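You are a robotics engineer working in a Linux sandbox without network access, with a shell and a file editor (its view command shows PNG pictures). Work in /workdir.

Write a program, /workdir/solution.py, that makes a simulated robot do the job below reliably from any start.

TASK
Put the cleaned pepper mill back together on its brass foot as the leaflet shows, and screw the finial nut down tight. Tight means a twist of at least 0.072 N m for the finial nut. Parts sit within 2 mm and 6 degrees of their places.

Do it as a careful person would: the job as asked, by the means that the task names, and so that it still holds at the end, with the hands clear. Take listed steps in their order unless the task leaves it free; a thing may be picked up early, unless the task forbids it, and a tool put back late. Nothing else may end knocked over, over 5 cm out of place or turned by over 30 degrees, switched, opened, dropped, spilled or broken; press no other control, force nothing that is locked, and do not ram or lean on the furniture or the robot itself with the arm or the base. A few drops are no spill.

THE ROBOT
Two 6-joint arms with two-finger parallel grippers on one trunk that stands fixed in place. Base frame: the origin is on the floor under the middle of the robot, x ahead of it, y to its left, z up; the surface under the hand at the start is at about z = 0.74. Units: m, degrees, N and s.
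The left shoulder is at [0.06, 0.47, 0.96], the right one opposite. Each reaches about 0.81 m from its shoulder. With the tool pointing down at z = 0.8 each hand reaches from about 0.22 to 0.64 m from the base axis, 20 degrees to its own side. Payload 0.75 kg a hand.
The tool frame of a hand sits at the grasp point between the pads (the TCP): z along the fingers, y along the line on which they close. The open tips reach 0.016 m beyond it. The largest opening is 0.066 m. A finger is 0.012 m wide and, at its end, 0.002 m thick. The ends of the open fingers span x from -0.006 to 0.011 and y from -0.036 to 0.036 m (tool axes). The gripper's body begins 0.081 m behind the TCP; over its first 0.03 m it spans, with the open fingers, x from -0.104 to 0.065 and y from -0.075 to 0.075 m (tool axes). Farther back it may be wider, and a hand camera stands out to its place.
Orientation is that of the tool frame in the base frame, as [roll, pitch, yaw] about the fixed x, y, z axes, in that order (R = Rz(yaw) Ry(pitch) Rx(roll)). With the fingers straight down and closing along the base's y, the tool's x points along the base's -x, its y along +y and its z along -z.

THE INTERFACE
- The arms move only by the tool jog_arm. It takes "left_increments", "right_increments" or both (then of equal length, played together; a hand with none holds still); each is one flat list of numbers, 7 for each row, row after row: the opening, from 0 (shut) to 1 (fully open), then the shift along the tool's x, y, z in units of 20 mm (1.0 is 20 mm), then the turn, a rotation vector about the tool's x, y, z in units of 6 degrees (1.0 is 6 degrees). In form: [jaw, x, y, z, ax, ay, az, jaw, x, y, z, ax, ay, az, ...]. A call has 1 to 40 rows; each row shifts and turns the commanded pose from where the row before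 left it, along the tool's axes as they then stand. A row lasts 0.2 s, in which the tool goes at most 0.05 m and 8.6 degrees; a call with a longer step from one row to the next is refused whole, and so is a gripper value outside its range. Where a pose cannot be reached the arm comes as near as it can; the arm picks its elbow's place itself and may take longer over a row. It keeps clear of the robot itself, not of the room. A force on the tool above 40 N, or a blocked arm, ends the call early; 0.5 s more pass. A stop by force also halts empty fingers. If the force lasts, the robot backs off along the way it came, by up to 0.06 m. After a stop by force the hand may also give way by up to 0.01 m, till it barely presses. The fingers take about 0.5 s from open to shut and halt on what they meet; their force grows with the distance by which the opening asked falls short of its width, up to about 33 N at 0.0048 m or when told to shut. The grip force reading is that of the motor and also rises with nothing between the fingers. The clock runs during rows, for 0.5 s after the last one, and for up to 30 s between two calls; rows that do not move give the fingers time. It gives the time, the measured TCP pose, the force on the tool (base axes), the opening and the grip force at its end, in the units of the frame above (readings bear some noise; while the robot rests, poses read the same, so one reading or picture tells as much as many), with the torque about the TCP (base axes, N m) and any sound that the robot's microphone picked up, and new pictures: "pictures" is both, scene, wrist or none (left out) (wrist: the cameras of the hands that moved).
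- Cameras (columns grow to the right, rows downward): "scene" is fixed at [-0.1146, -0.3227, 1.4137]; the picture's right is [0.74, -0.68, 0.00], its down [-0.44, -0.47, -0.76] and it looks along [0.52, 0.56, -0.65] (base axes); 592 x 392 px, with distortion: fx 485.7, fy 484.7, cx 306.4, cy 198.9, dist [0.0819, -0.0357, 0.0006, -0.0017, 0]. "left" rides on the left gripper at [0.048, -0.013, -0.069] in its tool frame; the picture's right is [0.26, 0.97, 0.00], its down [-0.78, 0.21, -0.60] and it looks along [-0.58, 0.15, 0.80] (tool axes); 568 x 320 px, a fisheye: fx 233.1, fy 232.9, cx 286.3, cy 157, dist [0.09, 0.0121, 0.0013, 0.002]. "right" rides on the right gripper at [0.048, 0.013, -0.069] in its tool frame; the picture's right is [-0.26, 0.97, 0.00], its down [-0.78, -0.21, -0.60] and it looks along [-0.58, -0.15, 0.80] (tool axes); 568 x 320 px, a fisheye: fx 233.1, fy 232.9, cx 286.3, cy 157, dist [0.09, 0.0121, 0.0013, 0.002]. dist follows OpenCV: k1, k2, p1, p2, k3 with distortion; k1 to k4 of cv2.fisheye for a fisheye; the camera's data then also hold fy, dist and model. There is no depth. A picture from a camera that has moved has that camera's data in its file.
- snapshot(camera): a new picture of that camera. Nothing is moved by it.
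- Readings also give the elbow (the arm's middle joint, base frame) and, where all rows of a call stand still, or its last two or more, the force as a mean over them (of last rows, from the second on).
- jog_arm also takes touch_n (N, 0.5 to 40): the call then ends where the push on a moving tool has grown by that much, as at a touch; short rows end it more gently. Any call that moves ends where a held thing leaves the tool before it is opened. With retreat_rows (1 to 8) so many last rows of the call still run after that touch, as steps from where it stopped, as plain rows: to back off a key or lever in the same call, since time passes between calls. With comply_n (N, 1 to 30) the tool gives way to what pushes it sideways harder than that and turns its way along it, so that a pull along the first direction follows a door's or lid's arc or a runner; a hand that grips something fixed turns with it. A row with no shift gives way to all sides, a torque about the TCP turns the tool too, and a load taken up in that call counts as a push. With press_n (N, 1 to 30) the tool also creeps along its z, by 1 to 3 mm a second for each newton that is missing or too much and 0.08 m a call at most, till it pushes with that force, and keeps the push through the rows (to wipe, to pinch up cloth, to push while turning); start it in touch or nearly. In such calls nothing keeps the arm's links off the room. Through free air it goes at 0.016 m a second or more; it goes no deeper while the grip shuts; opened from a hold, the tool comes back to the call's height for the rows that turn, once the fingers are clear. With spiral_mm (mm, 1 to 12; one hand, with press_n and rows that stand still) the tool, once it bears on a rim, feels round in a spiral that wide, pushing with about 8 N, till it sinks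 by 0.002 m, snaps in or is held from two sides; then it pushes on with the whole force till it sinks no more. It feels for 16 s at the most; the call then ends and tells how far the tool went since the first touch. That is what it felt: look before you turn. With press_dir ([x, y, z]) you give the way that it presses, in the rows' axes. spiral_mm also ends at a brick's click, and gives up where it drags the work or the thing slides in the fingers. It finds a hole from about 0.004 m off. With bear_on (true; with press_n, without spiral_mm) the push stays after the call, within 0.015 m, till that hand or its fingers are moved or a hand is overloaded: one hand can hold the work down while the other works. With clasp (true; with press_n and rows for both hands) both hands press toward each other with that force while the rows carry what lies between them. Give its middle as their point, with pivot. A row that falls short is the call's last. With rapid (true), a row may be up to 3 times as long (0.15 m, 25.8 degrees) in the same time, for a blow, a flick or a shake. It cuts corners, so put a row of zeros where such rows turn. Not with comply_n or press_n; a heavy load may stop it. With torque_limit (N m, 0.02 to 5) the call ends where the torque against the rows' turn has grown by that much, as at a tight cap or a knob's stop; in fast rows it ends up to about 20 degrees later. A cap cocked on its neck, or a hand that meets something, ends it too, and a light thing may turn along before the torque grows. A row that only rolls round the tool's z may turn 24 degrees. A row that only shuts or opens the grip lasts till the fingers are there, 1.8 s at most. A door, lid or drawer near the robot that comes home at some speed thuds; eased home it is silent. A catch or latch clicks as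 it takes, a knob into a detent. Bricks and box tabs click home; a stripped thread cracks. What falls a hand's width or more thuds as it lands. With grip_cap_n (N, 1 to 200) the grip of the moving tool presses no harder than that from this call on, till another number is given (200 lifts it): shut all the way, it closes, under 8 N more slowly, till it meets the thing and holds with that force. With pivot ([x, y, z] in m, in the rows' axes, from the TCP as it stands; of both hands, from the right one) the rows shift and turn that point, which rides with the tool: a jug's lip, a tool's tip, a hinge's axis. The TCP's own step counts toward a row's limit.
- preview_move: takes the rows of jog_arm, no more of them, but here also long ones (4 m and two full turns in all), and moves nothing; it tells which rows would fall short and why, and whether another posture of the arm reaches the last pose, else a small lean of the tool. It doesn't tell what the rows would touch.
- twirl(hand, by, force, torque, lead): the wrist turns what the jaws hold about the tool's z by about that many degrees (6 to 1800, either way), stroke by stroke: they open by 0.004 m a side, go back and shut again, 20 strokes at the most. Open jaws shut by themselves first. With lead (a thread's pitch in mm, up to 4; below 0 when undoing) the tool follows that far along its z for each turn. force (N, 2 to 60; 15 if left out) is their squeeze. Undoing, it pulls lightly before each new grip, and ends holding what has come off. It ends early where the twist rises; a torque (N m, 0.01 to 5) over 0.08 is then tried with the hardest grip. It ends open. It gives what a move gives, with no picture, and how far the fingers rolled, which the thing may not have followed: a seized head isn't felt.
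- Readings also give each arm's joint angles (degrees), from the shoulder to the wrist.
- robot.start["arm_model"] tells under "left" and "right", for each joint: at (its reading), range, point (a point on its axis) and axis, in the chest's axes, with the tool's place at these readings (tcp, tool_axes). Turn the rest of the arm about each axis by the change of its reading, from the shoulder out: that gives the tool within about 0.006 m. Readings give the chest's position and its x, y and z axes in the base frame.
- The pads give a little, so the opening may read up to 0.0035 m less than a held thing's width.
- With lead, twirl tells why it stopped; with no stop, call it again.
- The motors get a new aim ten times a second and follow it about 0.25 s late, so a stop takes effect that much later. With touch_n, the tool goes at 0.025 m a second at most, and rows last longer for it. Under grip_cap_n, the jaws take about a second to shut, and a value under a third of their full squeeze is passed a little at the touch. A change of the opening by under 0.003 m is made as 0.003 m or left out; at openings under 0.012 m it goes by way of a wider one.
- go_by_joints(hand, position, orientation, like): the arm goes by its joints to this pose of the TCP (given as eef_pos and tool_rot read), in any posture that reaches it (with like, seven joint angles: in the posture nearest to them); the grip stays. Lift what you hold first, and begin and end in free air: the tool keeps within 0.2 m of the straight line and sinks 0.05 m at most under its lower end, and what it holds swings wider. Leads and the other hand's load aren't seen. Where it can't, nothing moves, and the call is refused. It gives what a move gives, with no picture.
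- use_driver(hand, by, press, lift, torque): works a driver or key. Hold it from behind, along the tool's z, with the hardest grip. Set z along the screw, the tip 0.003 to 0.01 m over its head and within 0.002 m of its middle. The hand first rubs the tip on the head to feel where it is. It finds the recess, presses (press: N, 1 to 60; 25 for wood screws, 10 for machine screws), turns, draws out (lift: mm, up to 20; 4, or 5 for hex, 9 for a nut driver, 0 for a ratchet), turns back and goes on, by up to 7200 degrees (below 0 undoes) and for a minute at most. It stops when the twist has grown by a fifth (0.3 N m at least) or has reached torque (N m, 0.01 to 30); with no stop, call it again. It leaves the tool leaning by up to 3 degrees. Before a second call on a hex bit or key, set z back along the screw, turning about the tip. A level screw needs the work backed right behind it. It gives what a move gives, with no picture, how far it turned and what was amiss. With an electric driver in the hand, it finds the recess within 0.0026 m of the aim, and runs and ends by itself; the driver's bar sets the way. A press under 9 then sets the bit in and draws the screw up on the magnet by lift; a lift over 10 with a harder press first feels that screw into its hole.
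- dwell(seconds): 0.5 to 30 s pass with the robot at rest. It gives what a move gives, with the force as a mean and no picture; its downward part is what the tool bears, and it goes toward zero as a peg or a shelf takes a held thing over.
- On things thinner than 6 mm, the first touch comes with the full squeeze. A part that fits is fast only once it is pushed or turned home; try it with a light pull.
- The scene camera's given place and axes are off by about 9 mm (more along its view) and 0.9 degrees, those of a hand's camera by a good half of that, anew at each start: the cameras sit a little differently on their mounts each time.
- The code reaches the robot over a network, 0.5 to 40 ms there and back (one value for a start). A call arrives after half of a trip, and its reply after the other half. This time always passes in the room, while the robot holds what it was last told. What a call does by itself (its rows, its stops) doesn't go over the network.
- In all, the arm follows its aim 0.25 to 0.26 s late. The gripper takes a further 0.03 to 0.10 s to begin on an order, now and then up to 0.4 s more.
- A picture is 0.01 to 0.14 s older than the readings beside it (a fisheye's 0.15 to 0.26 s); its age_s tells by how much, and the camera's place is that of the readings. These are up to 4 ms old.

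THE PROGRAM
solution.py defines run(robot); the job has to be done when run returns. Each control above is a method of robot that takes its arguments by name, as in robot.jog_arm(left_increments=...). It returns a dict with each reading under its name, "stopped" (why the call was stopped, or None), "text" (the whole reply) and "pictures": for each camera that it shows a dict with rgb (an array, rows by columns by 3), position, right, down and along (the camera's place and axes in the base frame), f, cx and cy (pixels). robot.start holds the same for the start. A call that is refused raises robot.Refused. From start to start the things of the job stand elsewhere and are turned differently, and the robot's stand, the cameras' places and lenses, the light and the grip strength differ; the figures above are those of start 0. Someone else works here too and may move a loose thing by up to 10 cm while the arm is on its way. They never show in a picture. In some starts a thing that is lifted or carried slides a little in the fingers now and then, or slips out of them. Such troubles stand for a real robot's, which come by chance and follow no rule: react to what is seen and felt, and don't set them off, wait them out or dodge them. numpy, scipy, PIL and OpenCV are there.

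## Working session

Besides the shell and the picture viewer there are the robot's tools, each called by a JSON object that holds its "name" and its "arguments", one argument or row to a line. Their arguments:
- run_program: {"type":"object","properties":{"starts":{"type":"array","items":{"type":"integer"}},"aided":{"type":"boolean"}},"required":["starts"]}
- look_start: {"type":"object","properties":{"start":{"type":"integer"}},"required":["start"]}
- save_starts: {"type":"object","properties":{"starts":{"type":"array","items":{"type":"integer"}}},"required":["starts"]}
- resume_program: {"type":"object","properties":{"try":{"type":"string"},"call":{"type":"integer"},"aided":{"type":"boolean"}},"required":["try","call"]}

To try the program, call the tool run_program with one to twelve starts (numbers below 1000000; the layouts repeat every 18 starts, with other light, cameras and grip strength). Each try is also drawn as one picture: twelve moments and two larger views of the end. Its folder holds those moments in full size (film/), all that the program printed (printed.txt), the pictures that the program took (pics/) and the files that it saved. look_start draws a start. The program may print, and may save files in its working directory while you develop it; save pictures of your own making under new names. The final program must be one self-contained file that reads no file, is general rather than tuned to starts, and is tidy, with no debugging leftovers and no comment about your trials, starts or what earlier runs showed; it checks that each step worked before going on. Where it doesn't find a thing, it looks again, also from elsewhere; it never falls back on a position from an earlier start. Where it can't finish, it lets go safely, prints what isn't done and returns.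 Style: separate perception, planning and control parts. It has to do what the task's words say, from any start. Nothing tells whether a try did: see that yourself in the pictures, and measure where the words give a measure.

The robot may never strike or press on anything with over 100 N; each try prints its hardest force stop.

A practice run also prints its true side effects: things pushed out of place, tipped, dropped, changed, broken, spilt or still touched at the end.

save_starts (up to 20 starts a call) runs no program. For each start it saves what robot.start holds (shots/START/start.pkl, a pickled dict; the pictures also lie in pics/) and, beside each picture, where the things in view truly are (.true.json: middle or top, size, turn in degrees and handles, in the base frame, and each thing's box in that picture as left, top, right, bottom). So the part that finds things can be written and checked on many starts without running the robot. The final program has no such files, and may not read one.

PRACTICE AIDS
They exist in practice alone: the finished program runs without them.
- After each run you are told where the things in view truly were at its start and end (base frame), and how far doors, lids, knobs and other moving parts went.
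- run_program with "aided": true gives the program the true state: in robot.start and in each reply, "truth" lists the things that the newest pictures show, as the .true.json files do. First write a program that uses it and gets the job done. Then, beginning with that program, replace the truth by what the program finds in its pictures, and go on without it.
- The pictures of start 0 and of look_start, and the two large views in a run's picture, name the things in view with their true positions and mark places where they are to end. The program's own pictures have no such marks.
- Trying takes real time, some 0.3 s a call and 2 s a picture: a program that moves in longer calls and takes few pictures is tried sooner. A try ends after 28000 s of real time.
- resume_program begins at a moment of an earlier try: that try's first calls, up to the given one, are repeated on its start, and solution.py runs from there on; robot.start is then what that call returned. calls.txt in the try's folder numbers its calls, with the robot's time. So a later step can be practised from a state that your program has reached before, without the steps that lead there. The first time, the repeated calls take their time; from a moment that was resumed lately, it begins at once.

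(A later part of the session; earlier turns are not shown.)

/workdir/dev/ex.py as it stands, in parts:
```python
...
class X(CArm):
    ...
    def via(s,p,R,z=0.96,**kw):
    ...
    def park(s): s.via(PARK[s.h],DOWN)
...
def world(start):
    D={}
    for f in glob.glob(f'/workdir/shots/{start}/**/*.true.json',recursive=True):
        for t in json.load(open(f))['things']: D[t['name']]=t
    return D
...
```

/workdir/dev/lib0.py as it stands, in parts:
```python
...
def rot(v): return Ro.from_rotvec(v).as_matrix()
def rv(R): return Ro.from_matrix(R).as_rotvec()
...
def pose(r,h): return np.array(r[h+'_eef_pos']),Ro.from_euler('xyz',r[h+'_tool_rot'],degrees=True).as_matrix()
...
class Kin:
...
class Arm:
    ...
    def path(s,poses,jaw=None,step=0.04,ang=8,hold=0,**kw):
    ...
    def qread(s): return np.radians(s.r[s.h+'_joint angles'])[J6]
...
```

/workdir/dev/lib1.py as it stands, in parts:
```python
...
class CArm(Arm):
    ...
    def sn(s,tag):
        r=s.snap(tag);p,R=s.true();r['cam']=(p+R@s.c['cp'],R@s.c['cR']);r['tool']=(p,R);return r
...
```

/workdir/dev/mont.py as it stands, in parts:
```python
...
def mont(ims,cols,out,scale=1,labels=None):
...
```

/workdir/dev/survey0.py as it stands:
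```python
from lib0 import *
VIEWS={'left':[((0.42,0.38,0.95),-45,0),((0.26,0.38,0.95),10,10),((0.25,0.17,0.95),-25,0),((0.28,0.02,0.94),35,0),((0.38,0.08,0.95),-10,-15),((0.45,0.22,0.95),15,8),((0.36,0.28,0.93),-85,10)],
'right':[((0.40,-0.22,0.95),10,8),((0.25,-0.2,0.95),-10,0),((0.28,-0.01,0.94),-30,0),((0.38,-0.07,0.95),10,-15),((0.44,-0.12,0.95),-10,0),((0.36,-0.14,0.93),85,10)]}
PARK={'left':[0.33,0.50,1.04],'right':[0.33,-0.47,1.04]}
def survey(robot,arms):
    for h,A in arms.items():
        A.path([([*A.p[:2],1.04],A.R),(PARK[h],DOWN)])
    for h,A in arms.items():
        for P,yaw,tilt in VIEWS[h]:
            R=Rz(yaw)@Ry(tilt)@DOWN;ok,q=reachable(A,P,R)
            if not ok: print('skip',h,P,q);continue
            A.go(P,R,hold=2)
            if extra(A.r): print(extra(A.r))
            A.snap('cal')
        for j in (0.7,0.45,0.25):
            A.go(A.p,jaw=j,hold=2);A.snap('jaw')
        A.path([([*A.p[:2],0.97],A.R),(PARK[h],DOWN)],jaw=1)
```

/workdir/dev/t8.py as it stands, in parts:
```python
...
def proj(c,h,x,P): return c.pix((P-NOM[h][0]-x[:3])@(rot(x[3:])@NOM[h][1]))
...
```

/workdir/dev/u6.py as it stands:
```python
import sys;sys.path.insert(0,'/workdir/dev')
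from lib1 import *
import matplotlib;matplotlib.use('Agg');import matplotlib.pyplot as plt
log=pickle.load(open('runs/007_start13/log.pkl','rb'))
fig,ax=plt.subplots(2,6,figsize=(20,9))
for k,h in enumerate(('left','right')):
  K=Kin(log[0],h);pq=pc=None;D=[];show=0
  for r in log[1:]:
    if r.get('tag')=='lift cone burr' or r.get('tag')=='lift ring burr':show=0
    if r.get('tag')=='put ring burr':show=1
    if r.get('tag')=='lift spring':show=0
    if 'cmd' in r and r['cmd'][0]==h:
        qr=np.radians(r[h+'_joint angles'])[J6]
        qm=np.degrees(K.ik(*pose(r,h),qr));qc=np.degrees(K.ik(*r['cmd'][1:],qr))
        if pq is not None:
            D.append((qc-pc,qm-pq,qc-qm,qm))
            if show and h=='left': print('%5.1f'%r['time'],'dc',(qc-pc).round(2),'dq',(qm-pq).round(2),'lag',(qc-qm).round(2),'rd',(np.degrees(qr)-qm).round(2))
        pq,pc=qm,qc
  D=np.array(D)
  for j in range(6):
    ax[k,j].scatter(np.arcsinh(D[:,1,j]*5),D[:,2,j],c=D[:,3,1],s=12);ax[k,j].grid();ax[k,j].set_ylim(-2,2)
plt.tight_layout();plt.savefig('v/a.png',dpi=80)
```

```bash
cd /workdir; cat > dev/plot.py <<'E'
import cv2,numpy as np
def plot(series,xl=None,yl=None,w=320,h=300,title='',line=False):
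    im=np.full((h,w,3),255,np.uint8)
    X=np.concatenate([np.ravel(s[0]) for s in series]);Y=np.concatenate([np.ravel(s[1]) for s in series])
    xl=xl or (X.min(),X.max()+1e-9);yl=yl or (Y.min(),Y.max()+1e-9)
    f=lambda x,y:(int((x-xl[0])/(xl[1]-xl[0])*(w-30)+25),int(h-18-(y-yl[0])/(yl[1]-yl[0])*(h-25)))
    for y in np.linspace(*yl,9): cv2.line(im,f(xl[0],y),f(xl[1],y),(215,215,215));cv2.putText(im,'%.3g'%y,(0,f(0,y)[1]+3),0,0.3,(0,0,0))
    for x in np.linspace(*xl,5): cv2.line(im,f(x,yl[0]),f(x,yl[1]),(215,215,215));cv2.putText(im,'%.3g'%x,(f(x,0)[0]-12,h-4),0,0.3,(0,0,0))
    C=[(200,0,0),(0,0,220),(0,150,0),(0,140,220),(160,0,160),(120,120,0),(0,0,0)]
    for i,s in enumerate(series):
        P=[f(x,y) for x,y in zip(np.ravel(s[0]),np.ravel(s[1]))]
        for p in P: cv2.circle(im,p,2 if not line else 1,C[i%7],-1)
        if line: cv2.polylines(im,[np.array(P)],False,C[i%7])
    cv2.putText(im,title,(40,14),0,0.45,(0,0,0));return im
E
python3 - <<'E'
s=open('/workdir/dev/u6.py').read()
s=s.replace("import matplotlib;matplotlib.use('Agg');import matplotlib.pyplot as plt","from plot import plot;import mont;ims=[]").replace("fig,ax=plt.subplots(2,6,figsize=(20,9))\n","")
s=s[:s.index("    ax[k,j]")]+"    m=D[:,3,1]>25;ims.append(plot([(np.arcsinh(D[a,1,j]*5),D[a,2,j]) for a in (m,~m)],(-7,7),(-2,2),title=h+str(j)))\nmont.mont(ims,6,'v/a.png')\n"
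open('/workdir/dev/u6.py','w').write(s)
E
python3 dev/u6.py
```

```text
156.9 dc [ 19.87  28.08 -17.43   0.23 -10.64   5.95] dq [ 19.65  26.95 -16.29   0.06 -10.51   6.36] lag [ 0.53  0.4  -0.91 -0.74  0.06  0.63] rd [-0.01 -0.04 -0.03 -0.03  0.01  0.01]
158.2 dc [  0.03  11.83  11.41   0.02 -23.23  -0.02] dq [  0.24  11.81   9.98   0.14 -22.71  -0.01] lag [ 0.32  0.42  0.51 -0.86 -0.47  0.63] rd [-0.05  0.05 -0.12  0.03  0.01 -0.08]
160.1 dc [ 0.01  4.98  1.04  0.01 -6.02 -0.01] dq [ 0.02  5.05  1.04  0.21 -6.38 -0.27] lag [ 0.31  0.35  0.51 -1.06 -0.11  0.89] rd [ 0.03  0.1  -0.06  0.02 -0.   -0.01]
161.2 dc [ 0.21  0.04  0.48 -0.08 -0.4   0.2 ] dq [ 0.12  0.24  0.45  0.07 -0.2   0.06] lag [ 0.4   0.16  0.53 -1.22 -0.31  1.03] rd [ 0.01 -0.04 -0.01 -0.06 -0.01  0.03]
162.4 dc [ 0.19  0.11  0.06 -1.14  0.19  0.83] dq [ 0.43  0.1   0.03 -1.47  0.11  1.03] lag [ 0.16  0.17  0.56 -0.88 -0.23  0.84] rd [-0.02  0.06 -0.04  0.01  0.08  0.  ]
164.3 dc [-0.51  2.66 -0.2   1.22 -2.94 -1.04] dq [-0.01  2.59  0.    1.4  -2.84 -0.8 ] lag [-0.34  0.24  0.36 -1.06 -0.33  0.59] rd [-0.01  0.07 -0.04  0.02  0.02 -0.  ]
167.4 dc [ 0. -0. -0. -0. -0.  0.] dq [-0.02  0.22 -0.05  0.03  0.13 -0.03] lag [-0.33  0.02  0.41 -1.09 -0.46  0.62] rd [-0.1  -0.06  0.01  0.09  0.09 -0.07]
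169.4 dc [ 0.11 -5.39 -0.73 -0.01  6.11  0.02] dq [-0.05 -4.17 -0.2   0.04  5.77  0.03] lag [-0.17 -1.19 -0.12 -1.13 -0.12  0.6 ] rd [-0.04  0.02 -0.09  0.05  0.03 -0.1 ]
```

View /workdir/v/a.png

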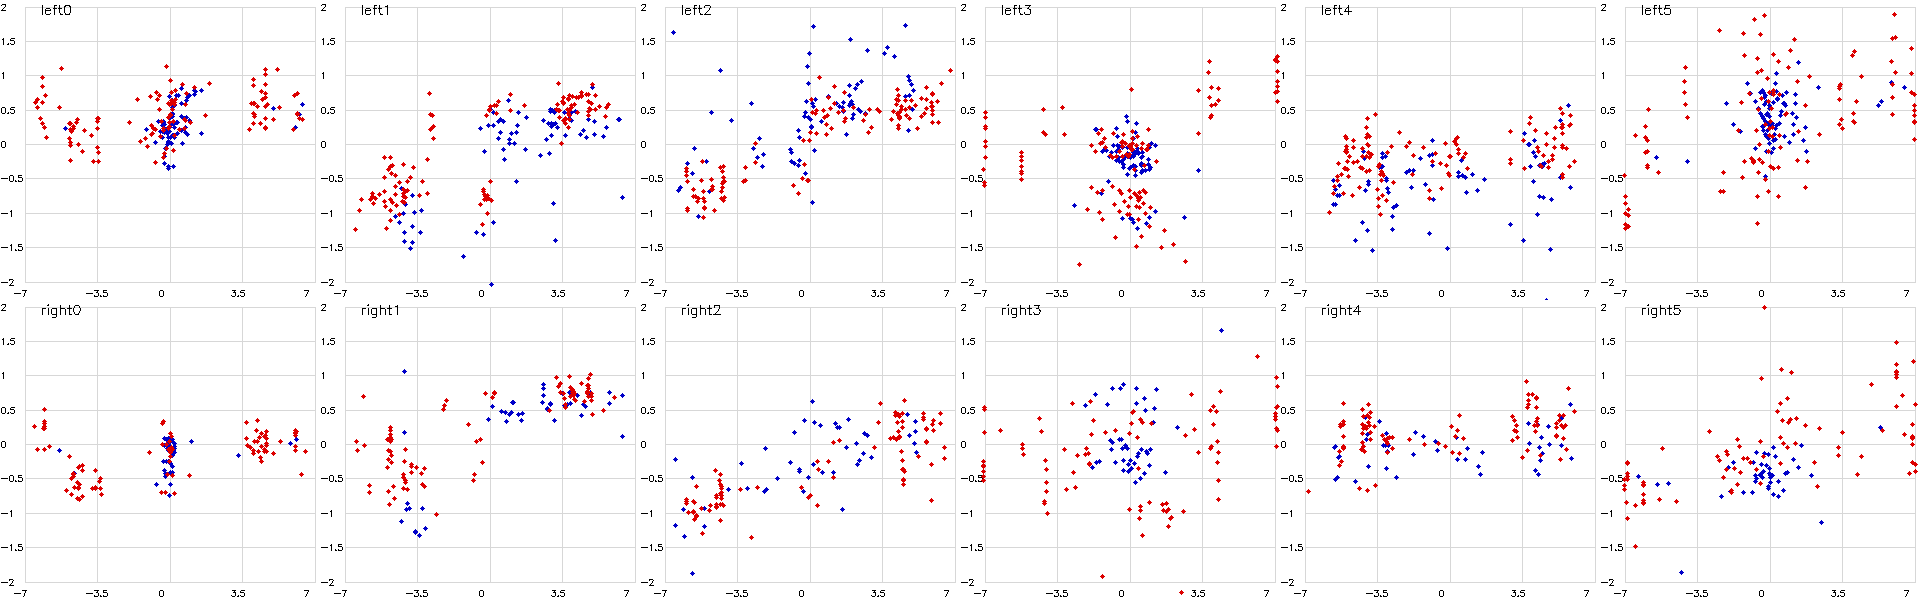

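```bash
cd /workdir; cat > dev/u7.py <<'E'
import sys;sys.path.insert(0,'/workdir/dev')
from lib1 import *
from plot import plot;import mont
log=pickle.load(open('runs/007_start13/log.pkl','rb'));ims=[]
for k,h in enumerate(('left','right')):
  K=Kin(log[0],h);T=[];E=[]
  for r in log[1:]:
    if 'cmd' in r and r['cmd'][0]==h:
        p,R=pose(r,h);_,a,B=r['cmd'];T.append(r['time']);E.append(np.r_[(a-p)*1e3,np.degrees(rv(B@R.T))])
        if np.linalg.norm(a-PARK[h])<0.03: print(h,'%5.1f'%r['time'],a,E[-1].round(2))
  E=np.array(E)
  ims.append(plot([(T,E[:,j]) for j in range(3)],None,(-12,12),900,350,h+' pos'));ims.append(plot([(T,E[:,j]) for j in range(3,6)],None,(-2,2),900,350,h+' rot'))
mont.mont(ims,2,'v/a.png')
E
python3 dev/u7.py
```

```text
left   2.5 [0.33 0.5  1.04] [ 0.6  1.4  1.7  1.   0.  -0.3]
left  73.3 [0.33  0.495 1.043] [-3.36  1.92  1.99  1.06 -0.11  0.65]
left  74.0 [0.33  0.495 1.043] [-2.36  1.92  2.69  1.18 -0.3   0.64]
left 131.3 [0.33  0.495 1.043] [-2.86  1.32  2.09  0.96 -0.12  0.65]
left 221.0 [0.33  0.495 1.043] [-3.66  0.52  0.99  1.06 -0.11  0.15]
left 221.7 [0.33  0.495 1.043] [-3.06  0.72  1.09  1.07 -0.21  0.14]
left 289.2 [0.33  0.495 1.043] [-2.66 -0.28  2.29  0.97 -0.21 -0.15]
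left 289.9 [0.33  0.495 1.043] [-2.16 -0.18  2.49  0.98 -0.31 -0.05]
left 352.7 [0.33  0.495 1.043] [ 0.54  0.62  6.39  0.84 -1.12 -0.05]
left 353.4 [0.33  0.495 1.043] [ 0.64  0.52  6.19  0.84 -1.13  0.05]
left 418.6 [0.33  0.495 1.043] [-3.26 -0.88  0.19  0.76 -0.13  0.25]
left 419.3 [0.33  0.495 1.043] [-2.56 -1.18  0.29  0.88 -0.32  0.25]
left 468.7 [0.33  0.495 1.043] [-2.96 -2.08  0.69  0.97 -0.22  0.85]
left 538.1 [0.33  0.495 1.043] [-1.76 -0.88  0.39  1.07 -0.21  0.64]
left 619.0 [0.33  0.495 1.043] [ 0.14 -2.38  6.39  1.05 -1.21 -0.06]
left 619.8 [0.33  0.495 1.043] [ 0.24 -2.18  5.99  1.15 -1.2   0.04]
left 692.2 [0.33  0.495 1.043] [-3.56 -0.88 -0.11  0.68 -0.33 -0.04]
left 692.9 [0.33  0.495 1.043] [-2.96 -1.08  0.49  0.78 -0.33  0.05]
left 725.2 [0.33  0.495 1.043] [-4.46 -1.18  0.29  0.78 -0.43  0.65]
left 725.9 [0.33  0.495 1.043] [-4.06 -1.28  0.39  0.89 -0.42  0.45]
right   5.3 [ 0.33 -0.47  1.04] [-1.3 -1.   4.3 -0.7 -0.3  0.1]
right  57.4 [ 0.331 -0.469  1.043] [-0.24 -1.71  2.04 -1.1  -0.17 -0.89]
right 152.8 [ 0.331 -0.469  1.043] [ 0.16 -2.11  1.64 -0.9  -0.07 -0.87]
right 153.5 [ 0.331 -0.469  1.043] [ 0.66 -2.11  1.64 -1.   -0.07 -0.68]
right 205.2 [ 0.331 -0.469  1.043] [ 1.16 -2.21  1.84 -0.9  -0.26 -0.67]
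right 273.6 [ 0.331 -0.469  1.043] [ 1.26 -2.41  1.94 -1.    0.03 -0.68]
right 338.3 [ 0.331 -0.469  1.043] [ 1.06 -2.21  2.14 -1.   -0.07 -0.68]
right 402.8 [ 0.331 -0.469  1.043] [ 1.66 -1.41  1.84 -0.8  -0.16 -0.77]
right 485.3 [ 0.331 -0.469  1.043] [ 1.16 -1.81  0.94 -0.8  -0.26 -0.57]
right 486.0 [ 0.331 -0.469  1.043] [ 2.46 -1.81  1.34 -0.9  -0.26 -0.57]
right 553.9 [ 0.331 -0.469  1.043] [ 0.46 -3.41  0.74 -0.9  -0.26 -0.67]
right 554.6 [ 0.331 -0.469  1.043] [ 1.56 -3.41  1.24 -0.9  -0.36 -0.57]
right 603.9 [ 0.331 -0.469  1.043] [ 0.96 -1.91  1.34 -0.9  -0.06 -0.67]
right 673.7 [ 0.331 -0.469  1.043] [ 1.66 -3.21  1.24 -0.8  -0.16 -0.57]
right 756.6 [ 0.331 -0.469  1.043] [ 3.26 -3.01  1.14 -0.8   0.14  0.03]
right 757.3 [ 0.331 -0.469  1.043] [ 3.86 -3.01  1.34 -0.9   0.04  0.02]
```

View /workdir/v/a.png

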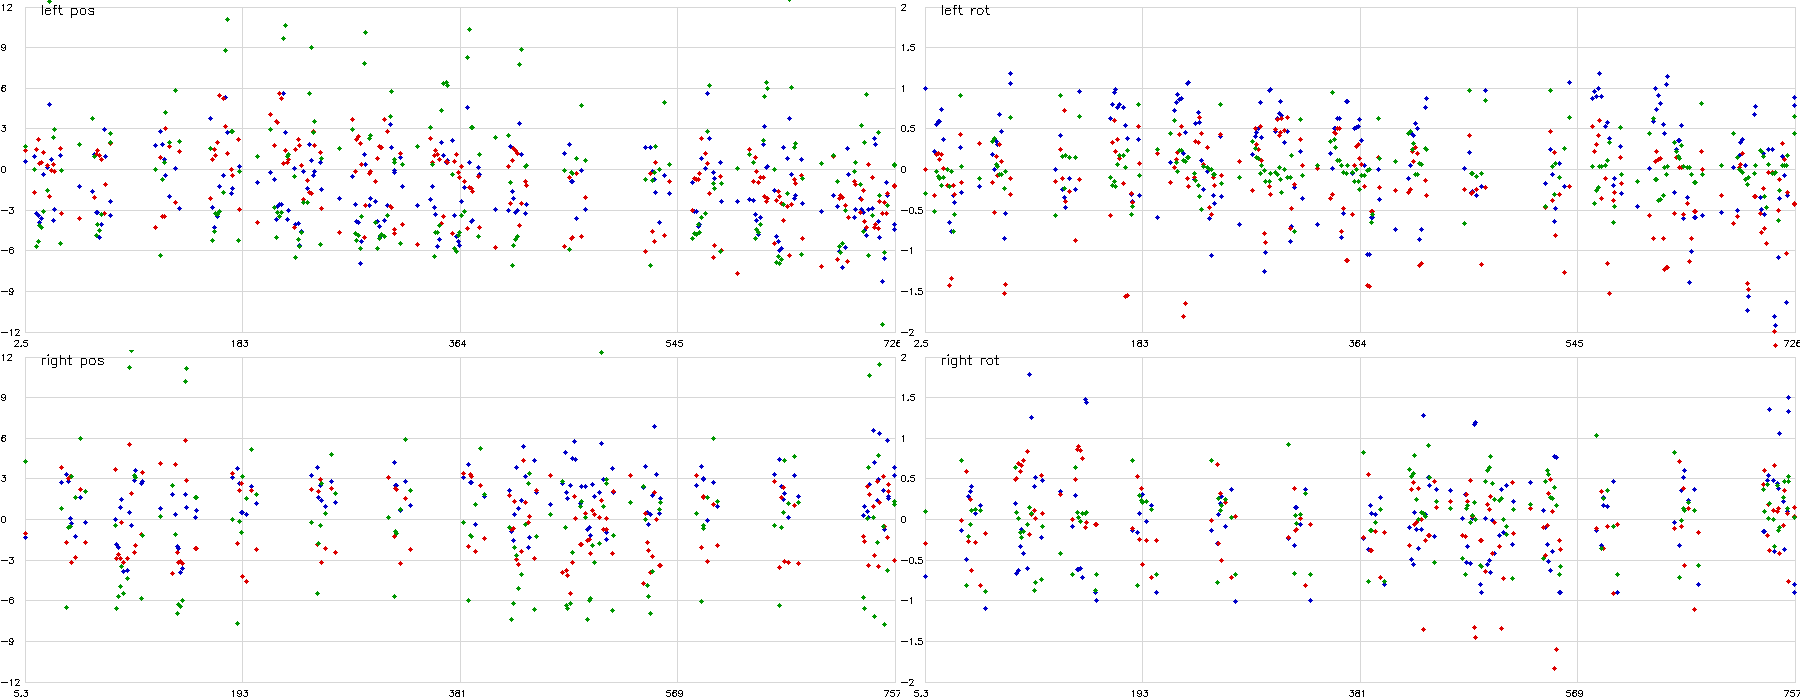

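```bash
cd /workdir; cat > solution.py <<'E'
import sys;sys.path.insert(0,'/workdir/dev')
from ex import *
def run(robot):
    log=[robot.start];cal=pickle.load(open('/workdir/v/cal13.pkl','rb'));W=world(13)
    L,R=[X(robot,h,log,cal) for h in ('left','right')]
    try:
        for A in (L,R): A.path([([*A.p[:2],1.04],A.R),(PARK[A.h],DOWN)])
        L.via([0.42,0.15,0.80],Rz(-42)@DOWN,hold=3) if 0 else L.via([0.46,0.17,0.82],Rz(-42)@DOWN,hold=3)
        q=L.qc();sg=np.array([1,1,-1,1,1,1])
        print(robot.preview_move(left_increments=[1,0,0,0,0,0,0]))
        seq=list(np.arange(0,2.01,0.1))+list(np.arange(1.9,-0.6,-0.1))+list(np.arange(-0.25,2.01,0.25))+list(np.arange(1.75,-0.6,-0.25))
        for a in seq:
            L.go(*L.k.fk(q+sg*np.radians(a)),hold=1);L.r['a']=a;L.sn('id')
        for i in range(8):
            L.go(L.p,hold=4);L.r['a']=seq[-1];L.sn('id')
        L.park()
    finally:
        pickle.dump(log,open('log.pkl','wb'))
E
true
```

```text
(no output)
```

{"name": "run_program", "arguments": {
  "starts": [13],
  "aided": true
}}

```text
start 13: the program ran to its end; ended at 91 s after 156 calls; force stops 0; side effects: none; picture: runs/008_start13/film.png
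truly, at the start (base frame, m): mill foot middle [0.444, 0.077, 0.807], turned -33.0 degrees; cone burr middle [0.463, 0.162, 0.749], turned 61.0 degrees; ring burr middle [0.232, -0.036, 0.747], turned -77.0 degrees; spring middle [0.453, 0.373, 0.748], turned -167.0 degrees; shaft guide middle [0.305, 0.139, 0.744], turned 67.0 degrees; tall barrel middle [0.28, 0.233, 0.764], turned -15.0 degrees; brass band middle [0.382, 0.188, 0.746], turned 30.0 degrees; short barrel middle [0.455, -0.096, 0.754], turned 108.0 degrees; drive plate middle [0.519, -0.174, 0.746], turned -111.0 degrees; mill head middle [0.349, 0.406, 0.756], turned -34.0 degrees; finial nut middle [0.371, 0.046, 0.75], turned -2.0 degrees; pepper mill leaflet middle [0.62, 0.087, 0.873], turned -90.0 degrees; blue napkin middle [0.35, -0.461, 0.759], its own corners [[0.266, -0.464, 0.75], [0.344, -0.569, 0.742], [0.392, -0.362, 0.76], [0.319, -0.343, 0.743]], 21% lying open
truly, at the end (base frame, m): mill foot middle [0.444, 0.077, 0.807], turned -33.0 degrees; cone burr middle [0.463, 0.162, 0.749], turned 61.0 degrees; ring burr middle [0.232, -0.036, 0.747], turned -77.0 degrees; spring middle [0.453, 0.373, 0.748], turned -167.0 degrees; shaft guide middle [0.305, 0.139, 0.744], turned 67.0 degrees; tall barrel middle [0.28, 0.233, 0.764], turned -15.0 degrees; brass band middle [0.382, 0.188, 0.746], turned 30.0 degrees; short barrel middle [0.455, -0.096, 0.754], turned 108.0 degrees; drive plate middle [0.519, -0.174, 0.746], turned -111.0 degrees; mill head middle [0.349, 0.406, 0.756], turned -34.0 degrees; finial nut middle [0.371, 0.046, 0.75], turned -2.0 degrees; blue napkin middle [0.35, -0.461, 0.759], its own corners [[0.266, -0.464, 0.75], [0.344, -0.569, 0.742], [0.392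, -0.362, 0.76], [0.319, -0.343, 0.743]], 21% lying open; folded orange t-shirt middle [0.312, 0.765, 0.771], turned -89.0 degrees; folded orange t-shirt middle [0.315, 0.769, 0.75], turned -91.0 degrees
{'stopped': None, 'text': 'every row is in reach', 'every row is in reach': '', 'truth': [{'name': 'mill foot', 'centre': [0.444, 0.077, 0.807], 'size': [0.064, 0.064, 0.134], 'yaw': -33.0, 'tilt': 0, 'foot_top_z': [0.74, 0.874]}, {'name': 'cone burr', 'centre': [0.463, 0.162, 0.749], 'size': [0.023, 0.023, 0.017], 'yaw': 61.0, 'tilt': 0, 'foot_top_z': [0.74, 0.757]}, {'name': 'ring burr', 'centre': [0.232, -0.036, 0.747], 'size': [0.032, 0.032, 0.014], 'yaw': -77.0, 'tilt': 0, 'foot_top_z': [0.74, 0.754]}, {'name': 'spring', 'centre': [0.453, 0.373, 0.748], 'size': [0.014, 0.014, 0.016], 'yaw': -167.0, 'tilt': 0, 'foot_top_z': [0.74, 0.756]}, {'name': 'shaft guide', 'centre': [0.305, 0.139, 0.744], 'size': [0.037, 0.037, 0.008], 'yaw': 67.0, 'tilt': 0, 'foot_top_z': [0.74, 0.748]}, {'name': 'tall barrel', 'centre': [0.28, 0.233, 0.764], 'size': [0.058, 0.058, 0.048], 'yaw': -15.0, 'tilt': 0, 'foot_top_z': [0.74, 0.788]}, {'name': 'brass band', 'centre': [0.382, 0.188, 0.746], 'size': [0.054, 0.054, 0.012], 'yaw': 30.0, 'tilt': 0, 'foot_top_z': [0.74, 0.752]}, {'name': 'short barrel', 'centre': [0.455, -0.096, 0.754], 'size': [0.056, 0.056, 0.029], 'yaw': 108.0, 'tilt': 0, 'foot_top_z': [0.74, 0.769]}, {'name': 'drive plate', 'centre': [0.519, -0.174, 0.746], 'size': [0.039, 0.039, 0.012], 'yaw': -111.0, 'tilt': 0, 'foot_top_z': [0.74, 0.752]}, {'name': 'mill head', 'centre': [0.349, 0.406, 0.756], 'size': [0.057, 0.057, 0.032], 'yaw': -34.0, 'tilt': 0, 'foot_top_z': [0.74, 0.772]}, {'name': 'finial nut', 'centre': [0.371, 0.046, 0.75], 'size': [0.022, 0.022, 0.02], 'yaw':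 -2.0, 'tilt': 0, 'foot_top_z': [0.74, 0.76]}, {'name': 'pepper mill leaflet', 'centre': [0.62, 0.087, 0.873], 'size': [0.42, 0.193, 0.265], 'yaw': -90.0, 'tilt': 0, 'foot_top_z': [0.74, 1.005]}, {'name': 'blue napkin', 'centre': [0.35, -0.461, 0.759], 'corners': [[0.278, -0.526, 0.741], [0.344, -0.569, 0.742], [0.447, -0.383, 0.745], [0.319, -0.343, 0.743]], 'top_z': 0.804, 'own_corners': [[0.266, -0.464, 0.75], [0.344, -0.569, 0.742], [0.392, -0.362, 0.76], [0.319, -0.343, 0.743]], 'lies_open': 0.21}], 'pictures': {}}
```

```bash
cd /workdir; cat > dev/u8.py <<'E'
import sys;sys.path.insert(0,'/workdir/dev')
from ex import *
from plot import plot;import mont,cv2
log=pickle.load(open('runs/008_start13/log.pkl','rb'));ims=[];cal=pickle.load(open('v/cal13.pkl','rb'))
class Rb: start=log[0]
A=X(Rb,'left',[],cal);D=[];S=[]
for r in log[1:]:
    if 'a' in r:
        A.r=r;A.p,A.R=r['cmd'][1:];D.append((np.degrees(A.qc()),np.degrees(A.qm()),np.degrees(A.qread())))
    if r.get('tag')=='id': S.append(r)
D=np.array(D);n=np.arange(len(D))
for j in range(6): ims.append(plot([(n,D[:,k,j]-D[0,0,j]) for k in range(3)],None,None,620,330,str(j),True))
# apparent motion of the cone burr's top against the reading
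c=Cam(S[0]['pictures']['left']);c.p,c.R=S[0]['cam'];P=np.array([0.463,0.162,0.757]);E=[]
u=np.arange(-16,16,0.25)/1e3;U,V=np.meshgrid(u,u);G=P+np.stack([U,V,0*U],-1);ref=None
for r in S:
    c=Cam(r['pictures']['left']);c.p,c.R=r['cam'];m=c.proj(G).astype(np.float32)
    g=cv2.remap(c.rgb.astype(np.float32).mean(2),m[...,0],m[...,1],cv2.INTER_CUBIC)
    if ref is None: ref=g[36:-36,36:-36]
    s=cv2.matchTemplate(g,ref,cv2.TM_CCOEFF_NORMED);y,x=np.unravel_index(s.argmax(),s.shape)
    f=lambda a,b,c:0.5*(a-c)/(a-2*b+c)
    E.append(Rz(42)[:2,:2]@(np.array([x+f(*s[y,x-1:x+2]),y+f(*s[y-1:y+2,x])])-36)*0.25)
E=np.array(E);ims.append(plot([(n,E[:,0]),(n,E[:,1])],None,(-2,2),620,330,'seen - read: radial, tangential',True));print(np.diff(E,axis=0).std(0)/1.414)
ims.append(S[10]['pictures']['left']['rgb'][...,::-1])
mont.mont(ims,3,'v/a.png')
E
python3 dev/u8.py
```

```text
[0.331 0.227]
```

View /workdir/v/a.png

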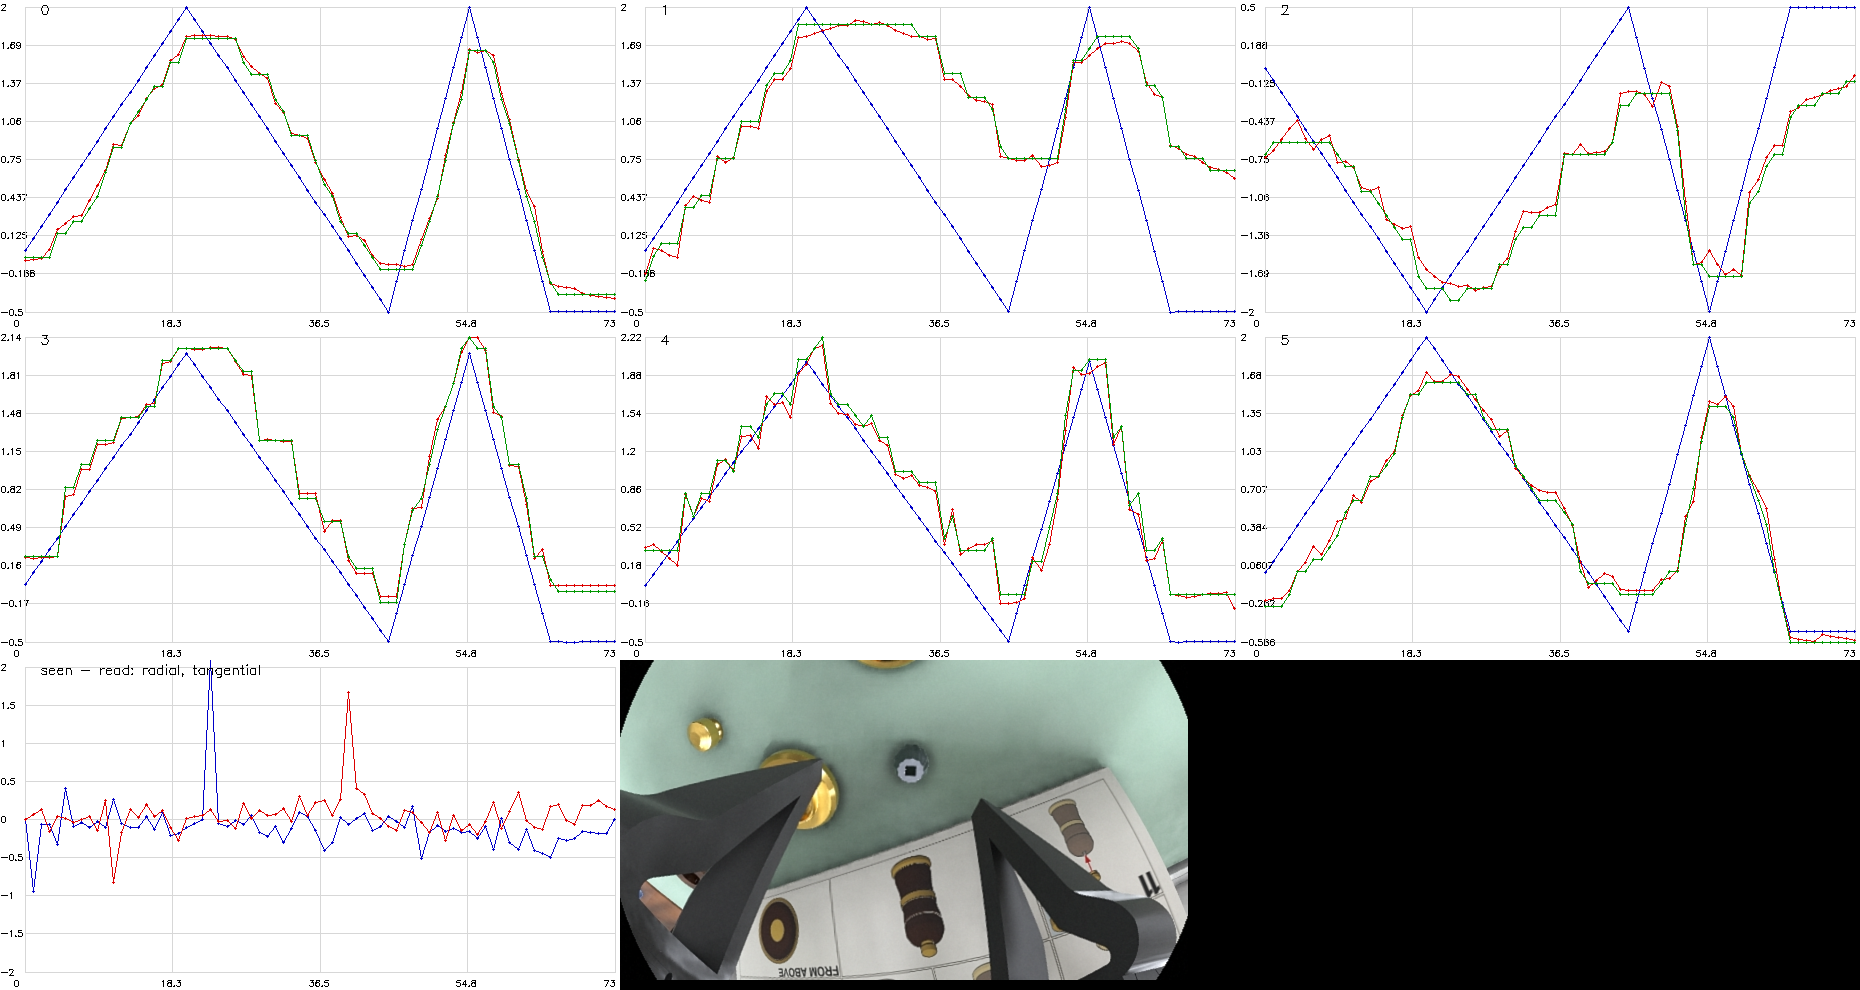

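```bash
cd /workdir; cut -c1-75,108-175 runs/003_start0/printed.txt | head -24
```

```text
still t 1.1 cmd-meas q [-0.033  0.001  0.015 -0.101 -0.191 -0.117] fk [ 0.0 err [-0.8 -0.2  0.1] [-2.4, 1.3, -1.7]
at t 2.7 cmd-meas q [ 0.077  0.402 -0.434  0.257 -0.302 -0.011] fk [-0.04 -r [-1.5  3.1  0.8] [-6.4, 7.0, -0.6]
from 1 t 5.4 cmd-meas q [-0.339 -0.886 -0.464  0.119 -0.059 -0.372] fk [-0.] err [-3.8  0.5 -8.7] [-0.4, -2.4, -4.3]
from -1 t 8.2 cmd-meas q [ 0.21   0.199  0.535  0.261 -0.287  0.022] fk [ 05] err [3.  0.6 4.1] [0.1, -0.1, 2.1]
from 1 t 10.9 cmd-meas q [-0.442 -0.958 -0.38   0.284 -0.201 -0.332] fk [-01] err [-4.   0.4 -8.8] [-0.6, -1.8, -4.2]
from -1 t 13.7 cmd-meas q [ 0.27   0.23   0.49   0.247 -0.131  0.087] fk [-01] err [3.5 0.7 4.1] [-0.6, 1.7, 2.4]
dither 1 t 18.1 cmd-meas q [-0.196 -0.332  0.31   0.394 -0.161 -0.232] fk [.01] err [ 0.6 -0.7 -0.9] [-0.7, 0.4, -0.7]
dither -1 t 22.4 cmd-meas q [ 0.083 -0.453  0.389  0.313 -0.054 -0.225] fk 0.  ] err [ 2.3  0.2 -1.4] [5.3, -3.3, 0.9]
at t 26.2 cmd-meas q [ 0.021  0.18   0.553 -0.115 -0.158 -0.413] fk [-0.02 rr [ 3.2 -1.4  3.9] [0.0, 0.6, 3.5]
from 1 t 29.4 cmd-meas q [-0.385 -1.086 -0.317 -0.458 -0.382 -0.12 ] fk [-04] err [ -7.7  -1.8 -10.2] [0.5, -0.7, -5.3]
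from -1 t 32.5 cmd-meas q [ 0.34   0.065  0.566 -0.253 -0.339  0.581] fk [-04] err [3.2 1.  3. ] [-2.0, 1.7, 2.1]
from 1 t 35.6 cmd-meas q [-0.504 -1.164  0.188 -0.153 -0.696 -0.511] fk [ 05] err [-5.9 -2.6 -8.7] [-2.5, -0.1, -3.6]
from -1 t 38.8 cmd-meas q [ 0.337  0.101  0.747 -0.037 -0.087  0.259] fk [-09] err [5.4 0.8 4.1] [1.8, 0.3, 2.6]
dither 1 t 43.1 cmd-meas q [-0.196 -0.539  0.378 -0.153 -0.434 -0.31 ] fk [.05] err [-1.3 -1.7 -2.8] [-1.1, 0.6, -1.6]
dither -1 t 47.4 cmd-meas q [-0.024 -0.412  0.531 -0.156 -0.175 -0.137] fk 0.02] err [ 1.3 -1.2 -1.1] [6.6, -1.9, -0.9]
at t 51.6 cmd-meas q [  8.08   14.679  -0.629   0.429 -14.128   8.105] fk [.04] err [ 45.8  66.3 128.5] [-4.7, 6.9, 0.9]
from 1 t 52.4 cmd-meas q [  8.089  14.657  -0.65    0.429 -14.085   8.114] 2 -0.04] err [ 45.9  66.3 128.2] [-5.1, 7.7, 0.1]
from -1 t 54.9 cmd-meas q [  8.302  14.355   0.481   1.041 -13.866   8.345]04  0.02] err [ 52.3  64.1 131.5] [2.9, -1.0, 2.5]
from 1 t 55.6 cmd-meas q [  8.28   14.253   0.502   0.794 -13.959   8.357] 6  0.01] err [ 51.3  63.7 130.7] [1.8, -1.6, 2.6]
from -1 t 58.8 cmd-meas q [  8.469  14.173   0.636   0.766 -14.148   8.751]05 -0.08] err [ 52.5  64.7 130.7] [3.0, -2.9, 2.6]
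dither 1 t 59.5 cmd-meas q [  8.449  14.137   0.313   0.722 -14.069   8.633.03  0.04] err [ 51.6  65.4 128.7] [3.9, -4.0, 2.4]
dither -1 t 60.6 cmd-meas q [  8.296  14.143   0.549   1.169 -14.245   8.310.06  0.05] err [ 52.   65.2 130. ] [4.7, -3.8, 2.4]
dict_keys(['stopped', 'text', 'taken', 'truth', 'pictures', 'tag', 'last'])
STOPPED stopped in row 4 (left hand): the force on the tool passed its limi after the stop) (hand on the other arm); the commanded pose is now 
```

```bash
cd /workdir; cat > dev/u9.py <<'E'
import sys;sys.path.insert(0,'/workdir/dev')
from lib0 import *
np.set_printoptions(precision=4)
for s in (0,7,13):
  st=pickle.load(open(f'shots/{s}/start.pkl','rb'))
  for h in ('left','right'):
    K=Kin(st,h);R=np.eye(3);t=np.zeros(3);A=[];P=[]
    for a,p,d in zip(K.ax,K.pt,-K.q0):
        A.append(R@a);P.append(R@p+t);Q=rot(a*d);t=t+R@(p-Q@p);R=R@Q
    print(s,h,st['chest position']);
    if s==0 and h=='left': print(st['arm_model'][h]['range']);print(np.c_[A,P]);print(R@K.p0+t,R@K.R0)
    else: print(np.array(P)[[1,2,4]].ravel(),R@K.p0+t,rv(R@K.R0))
E
python3 dev/u9.py
```

```text
0 left [-0.0, -0.0001, 0.96]
[[-175.0, 175.0], [-104.0, 70.0], [0.0, 0.0], [2.0, 178.0], [-175.0, 175.0], [-105.0, 126.0], [-175.0, 175.0]]
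[[ 0.      0.     -1.      0.06    0.4699  0.912 ]
 [-0.0001  1.      0.      0.06    0.4699  0.96  ]
 [-0.0001  1.      0.      0.1196  0.4699  1.26  ]
 [-0.0001  0.     -1.      0.1195  0.4699  1.46  ]
 [-0.0002  1.     -0.      0.1196  0.4699  1.56  ]
 [-0.      0.     -1.      0.1196  0.4699  1.6647]]
[0.1195 0.4698 1.7597] [[ 1.      0.0007 -0.0008]
 [-0.0007  1.     -0.    ]
 [ 0.0008  0.      1.    ]]
0 right [-0.0, -0.0001, 0.96]
[ 0.06   -0.4701  0.96    0.1195 -0.4701  1.26    0.1196 -0.4701  1.56  ] [ 0.1196 -0.4702  1.7597] [ 0.0001 -0.0008  0.0009]
7 left [0.0, -0.0, 0.9601]
[0.06   0.47   0.9601 0.1195 0.47   1.2601 0.1195 0.47   1.5601] [0.1194 0.47   1.7599] [-0.0001 -0.0008 -0.0008]
7 right [0.0, -0.0, 0.9601]
[ 0.06   -0.47    0.9601  0.1196 -0.47    1.2601  0.1196 -0.47    1.56  ] [ 0.1195 -0.4701  1.7597] [ 0.0001 -0.0006  0.0008]
13 left [0.0002, 0.0001, 0.9601]
[0.0602 0.4701 0.9601 0.1198 0.4701 1.2601 0.1198 0.4701 1.5601] [0.1197 0.4701 1.7599] [ 0.     -0.0006 -0.0008]
13 right [0.0002, 0.0001, 0.9601]
[ 0.0602 -0.4699  0.9601  0.1197 -0.4699  1.2601  0.1197 -0.47    1.5601] [ 0.1197 -0.4699  1.7598] [-0.     -0.0008  0.0009]
```

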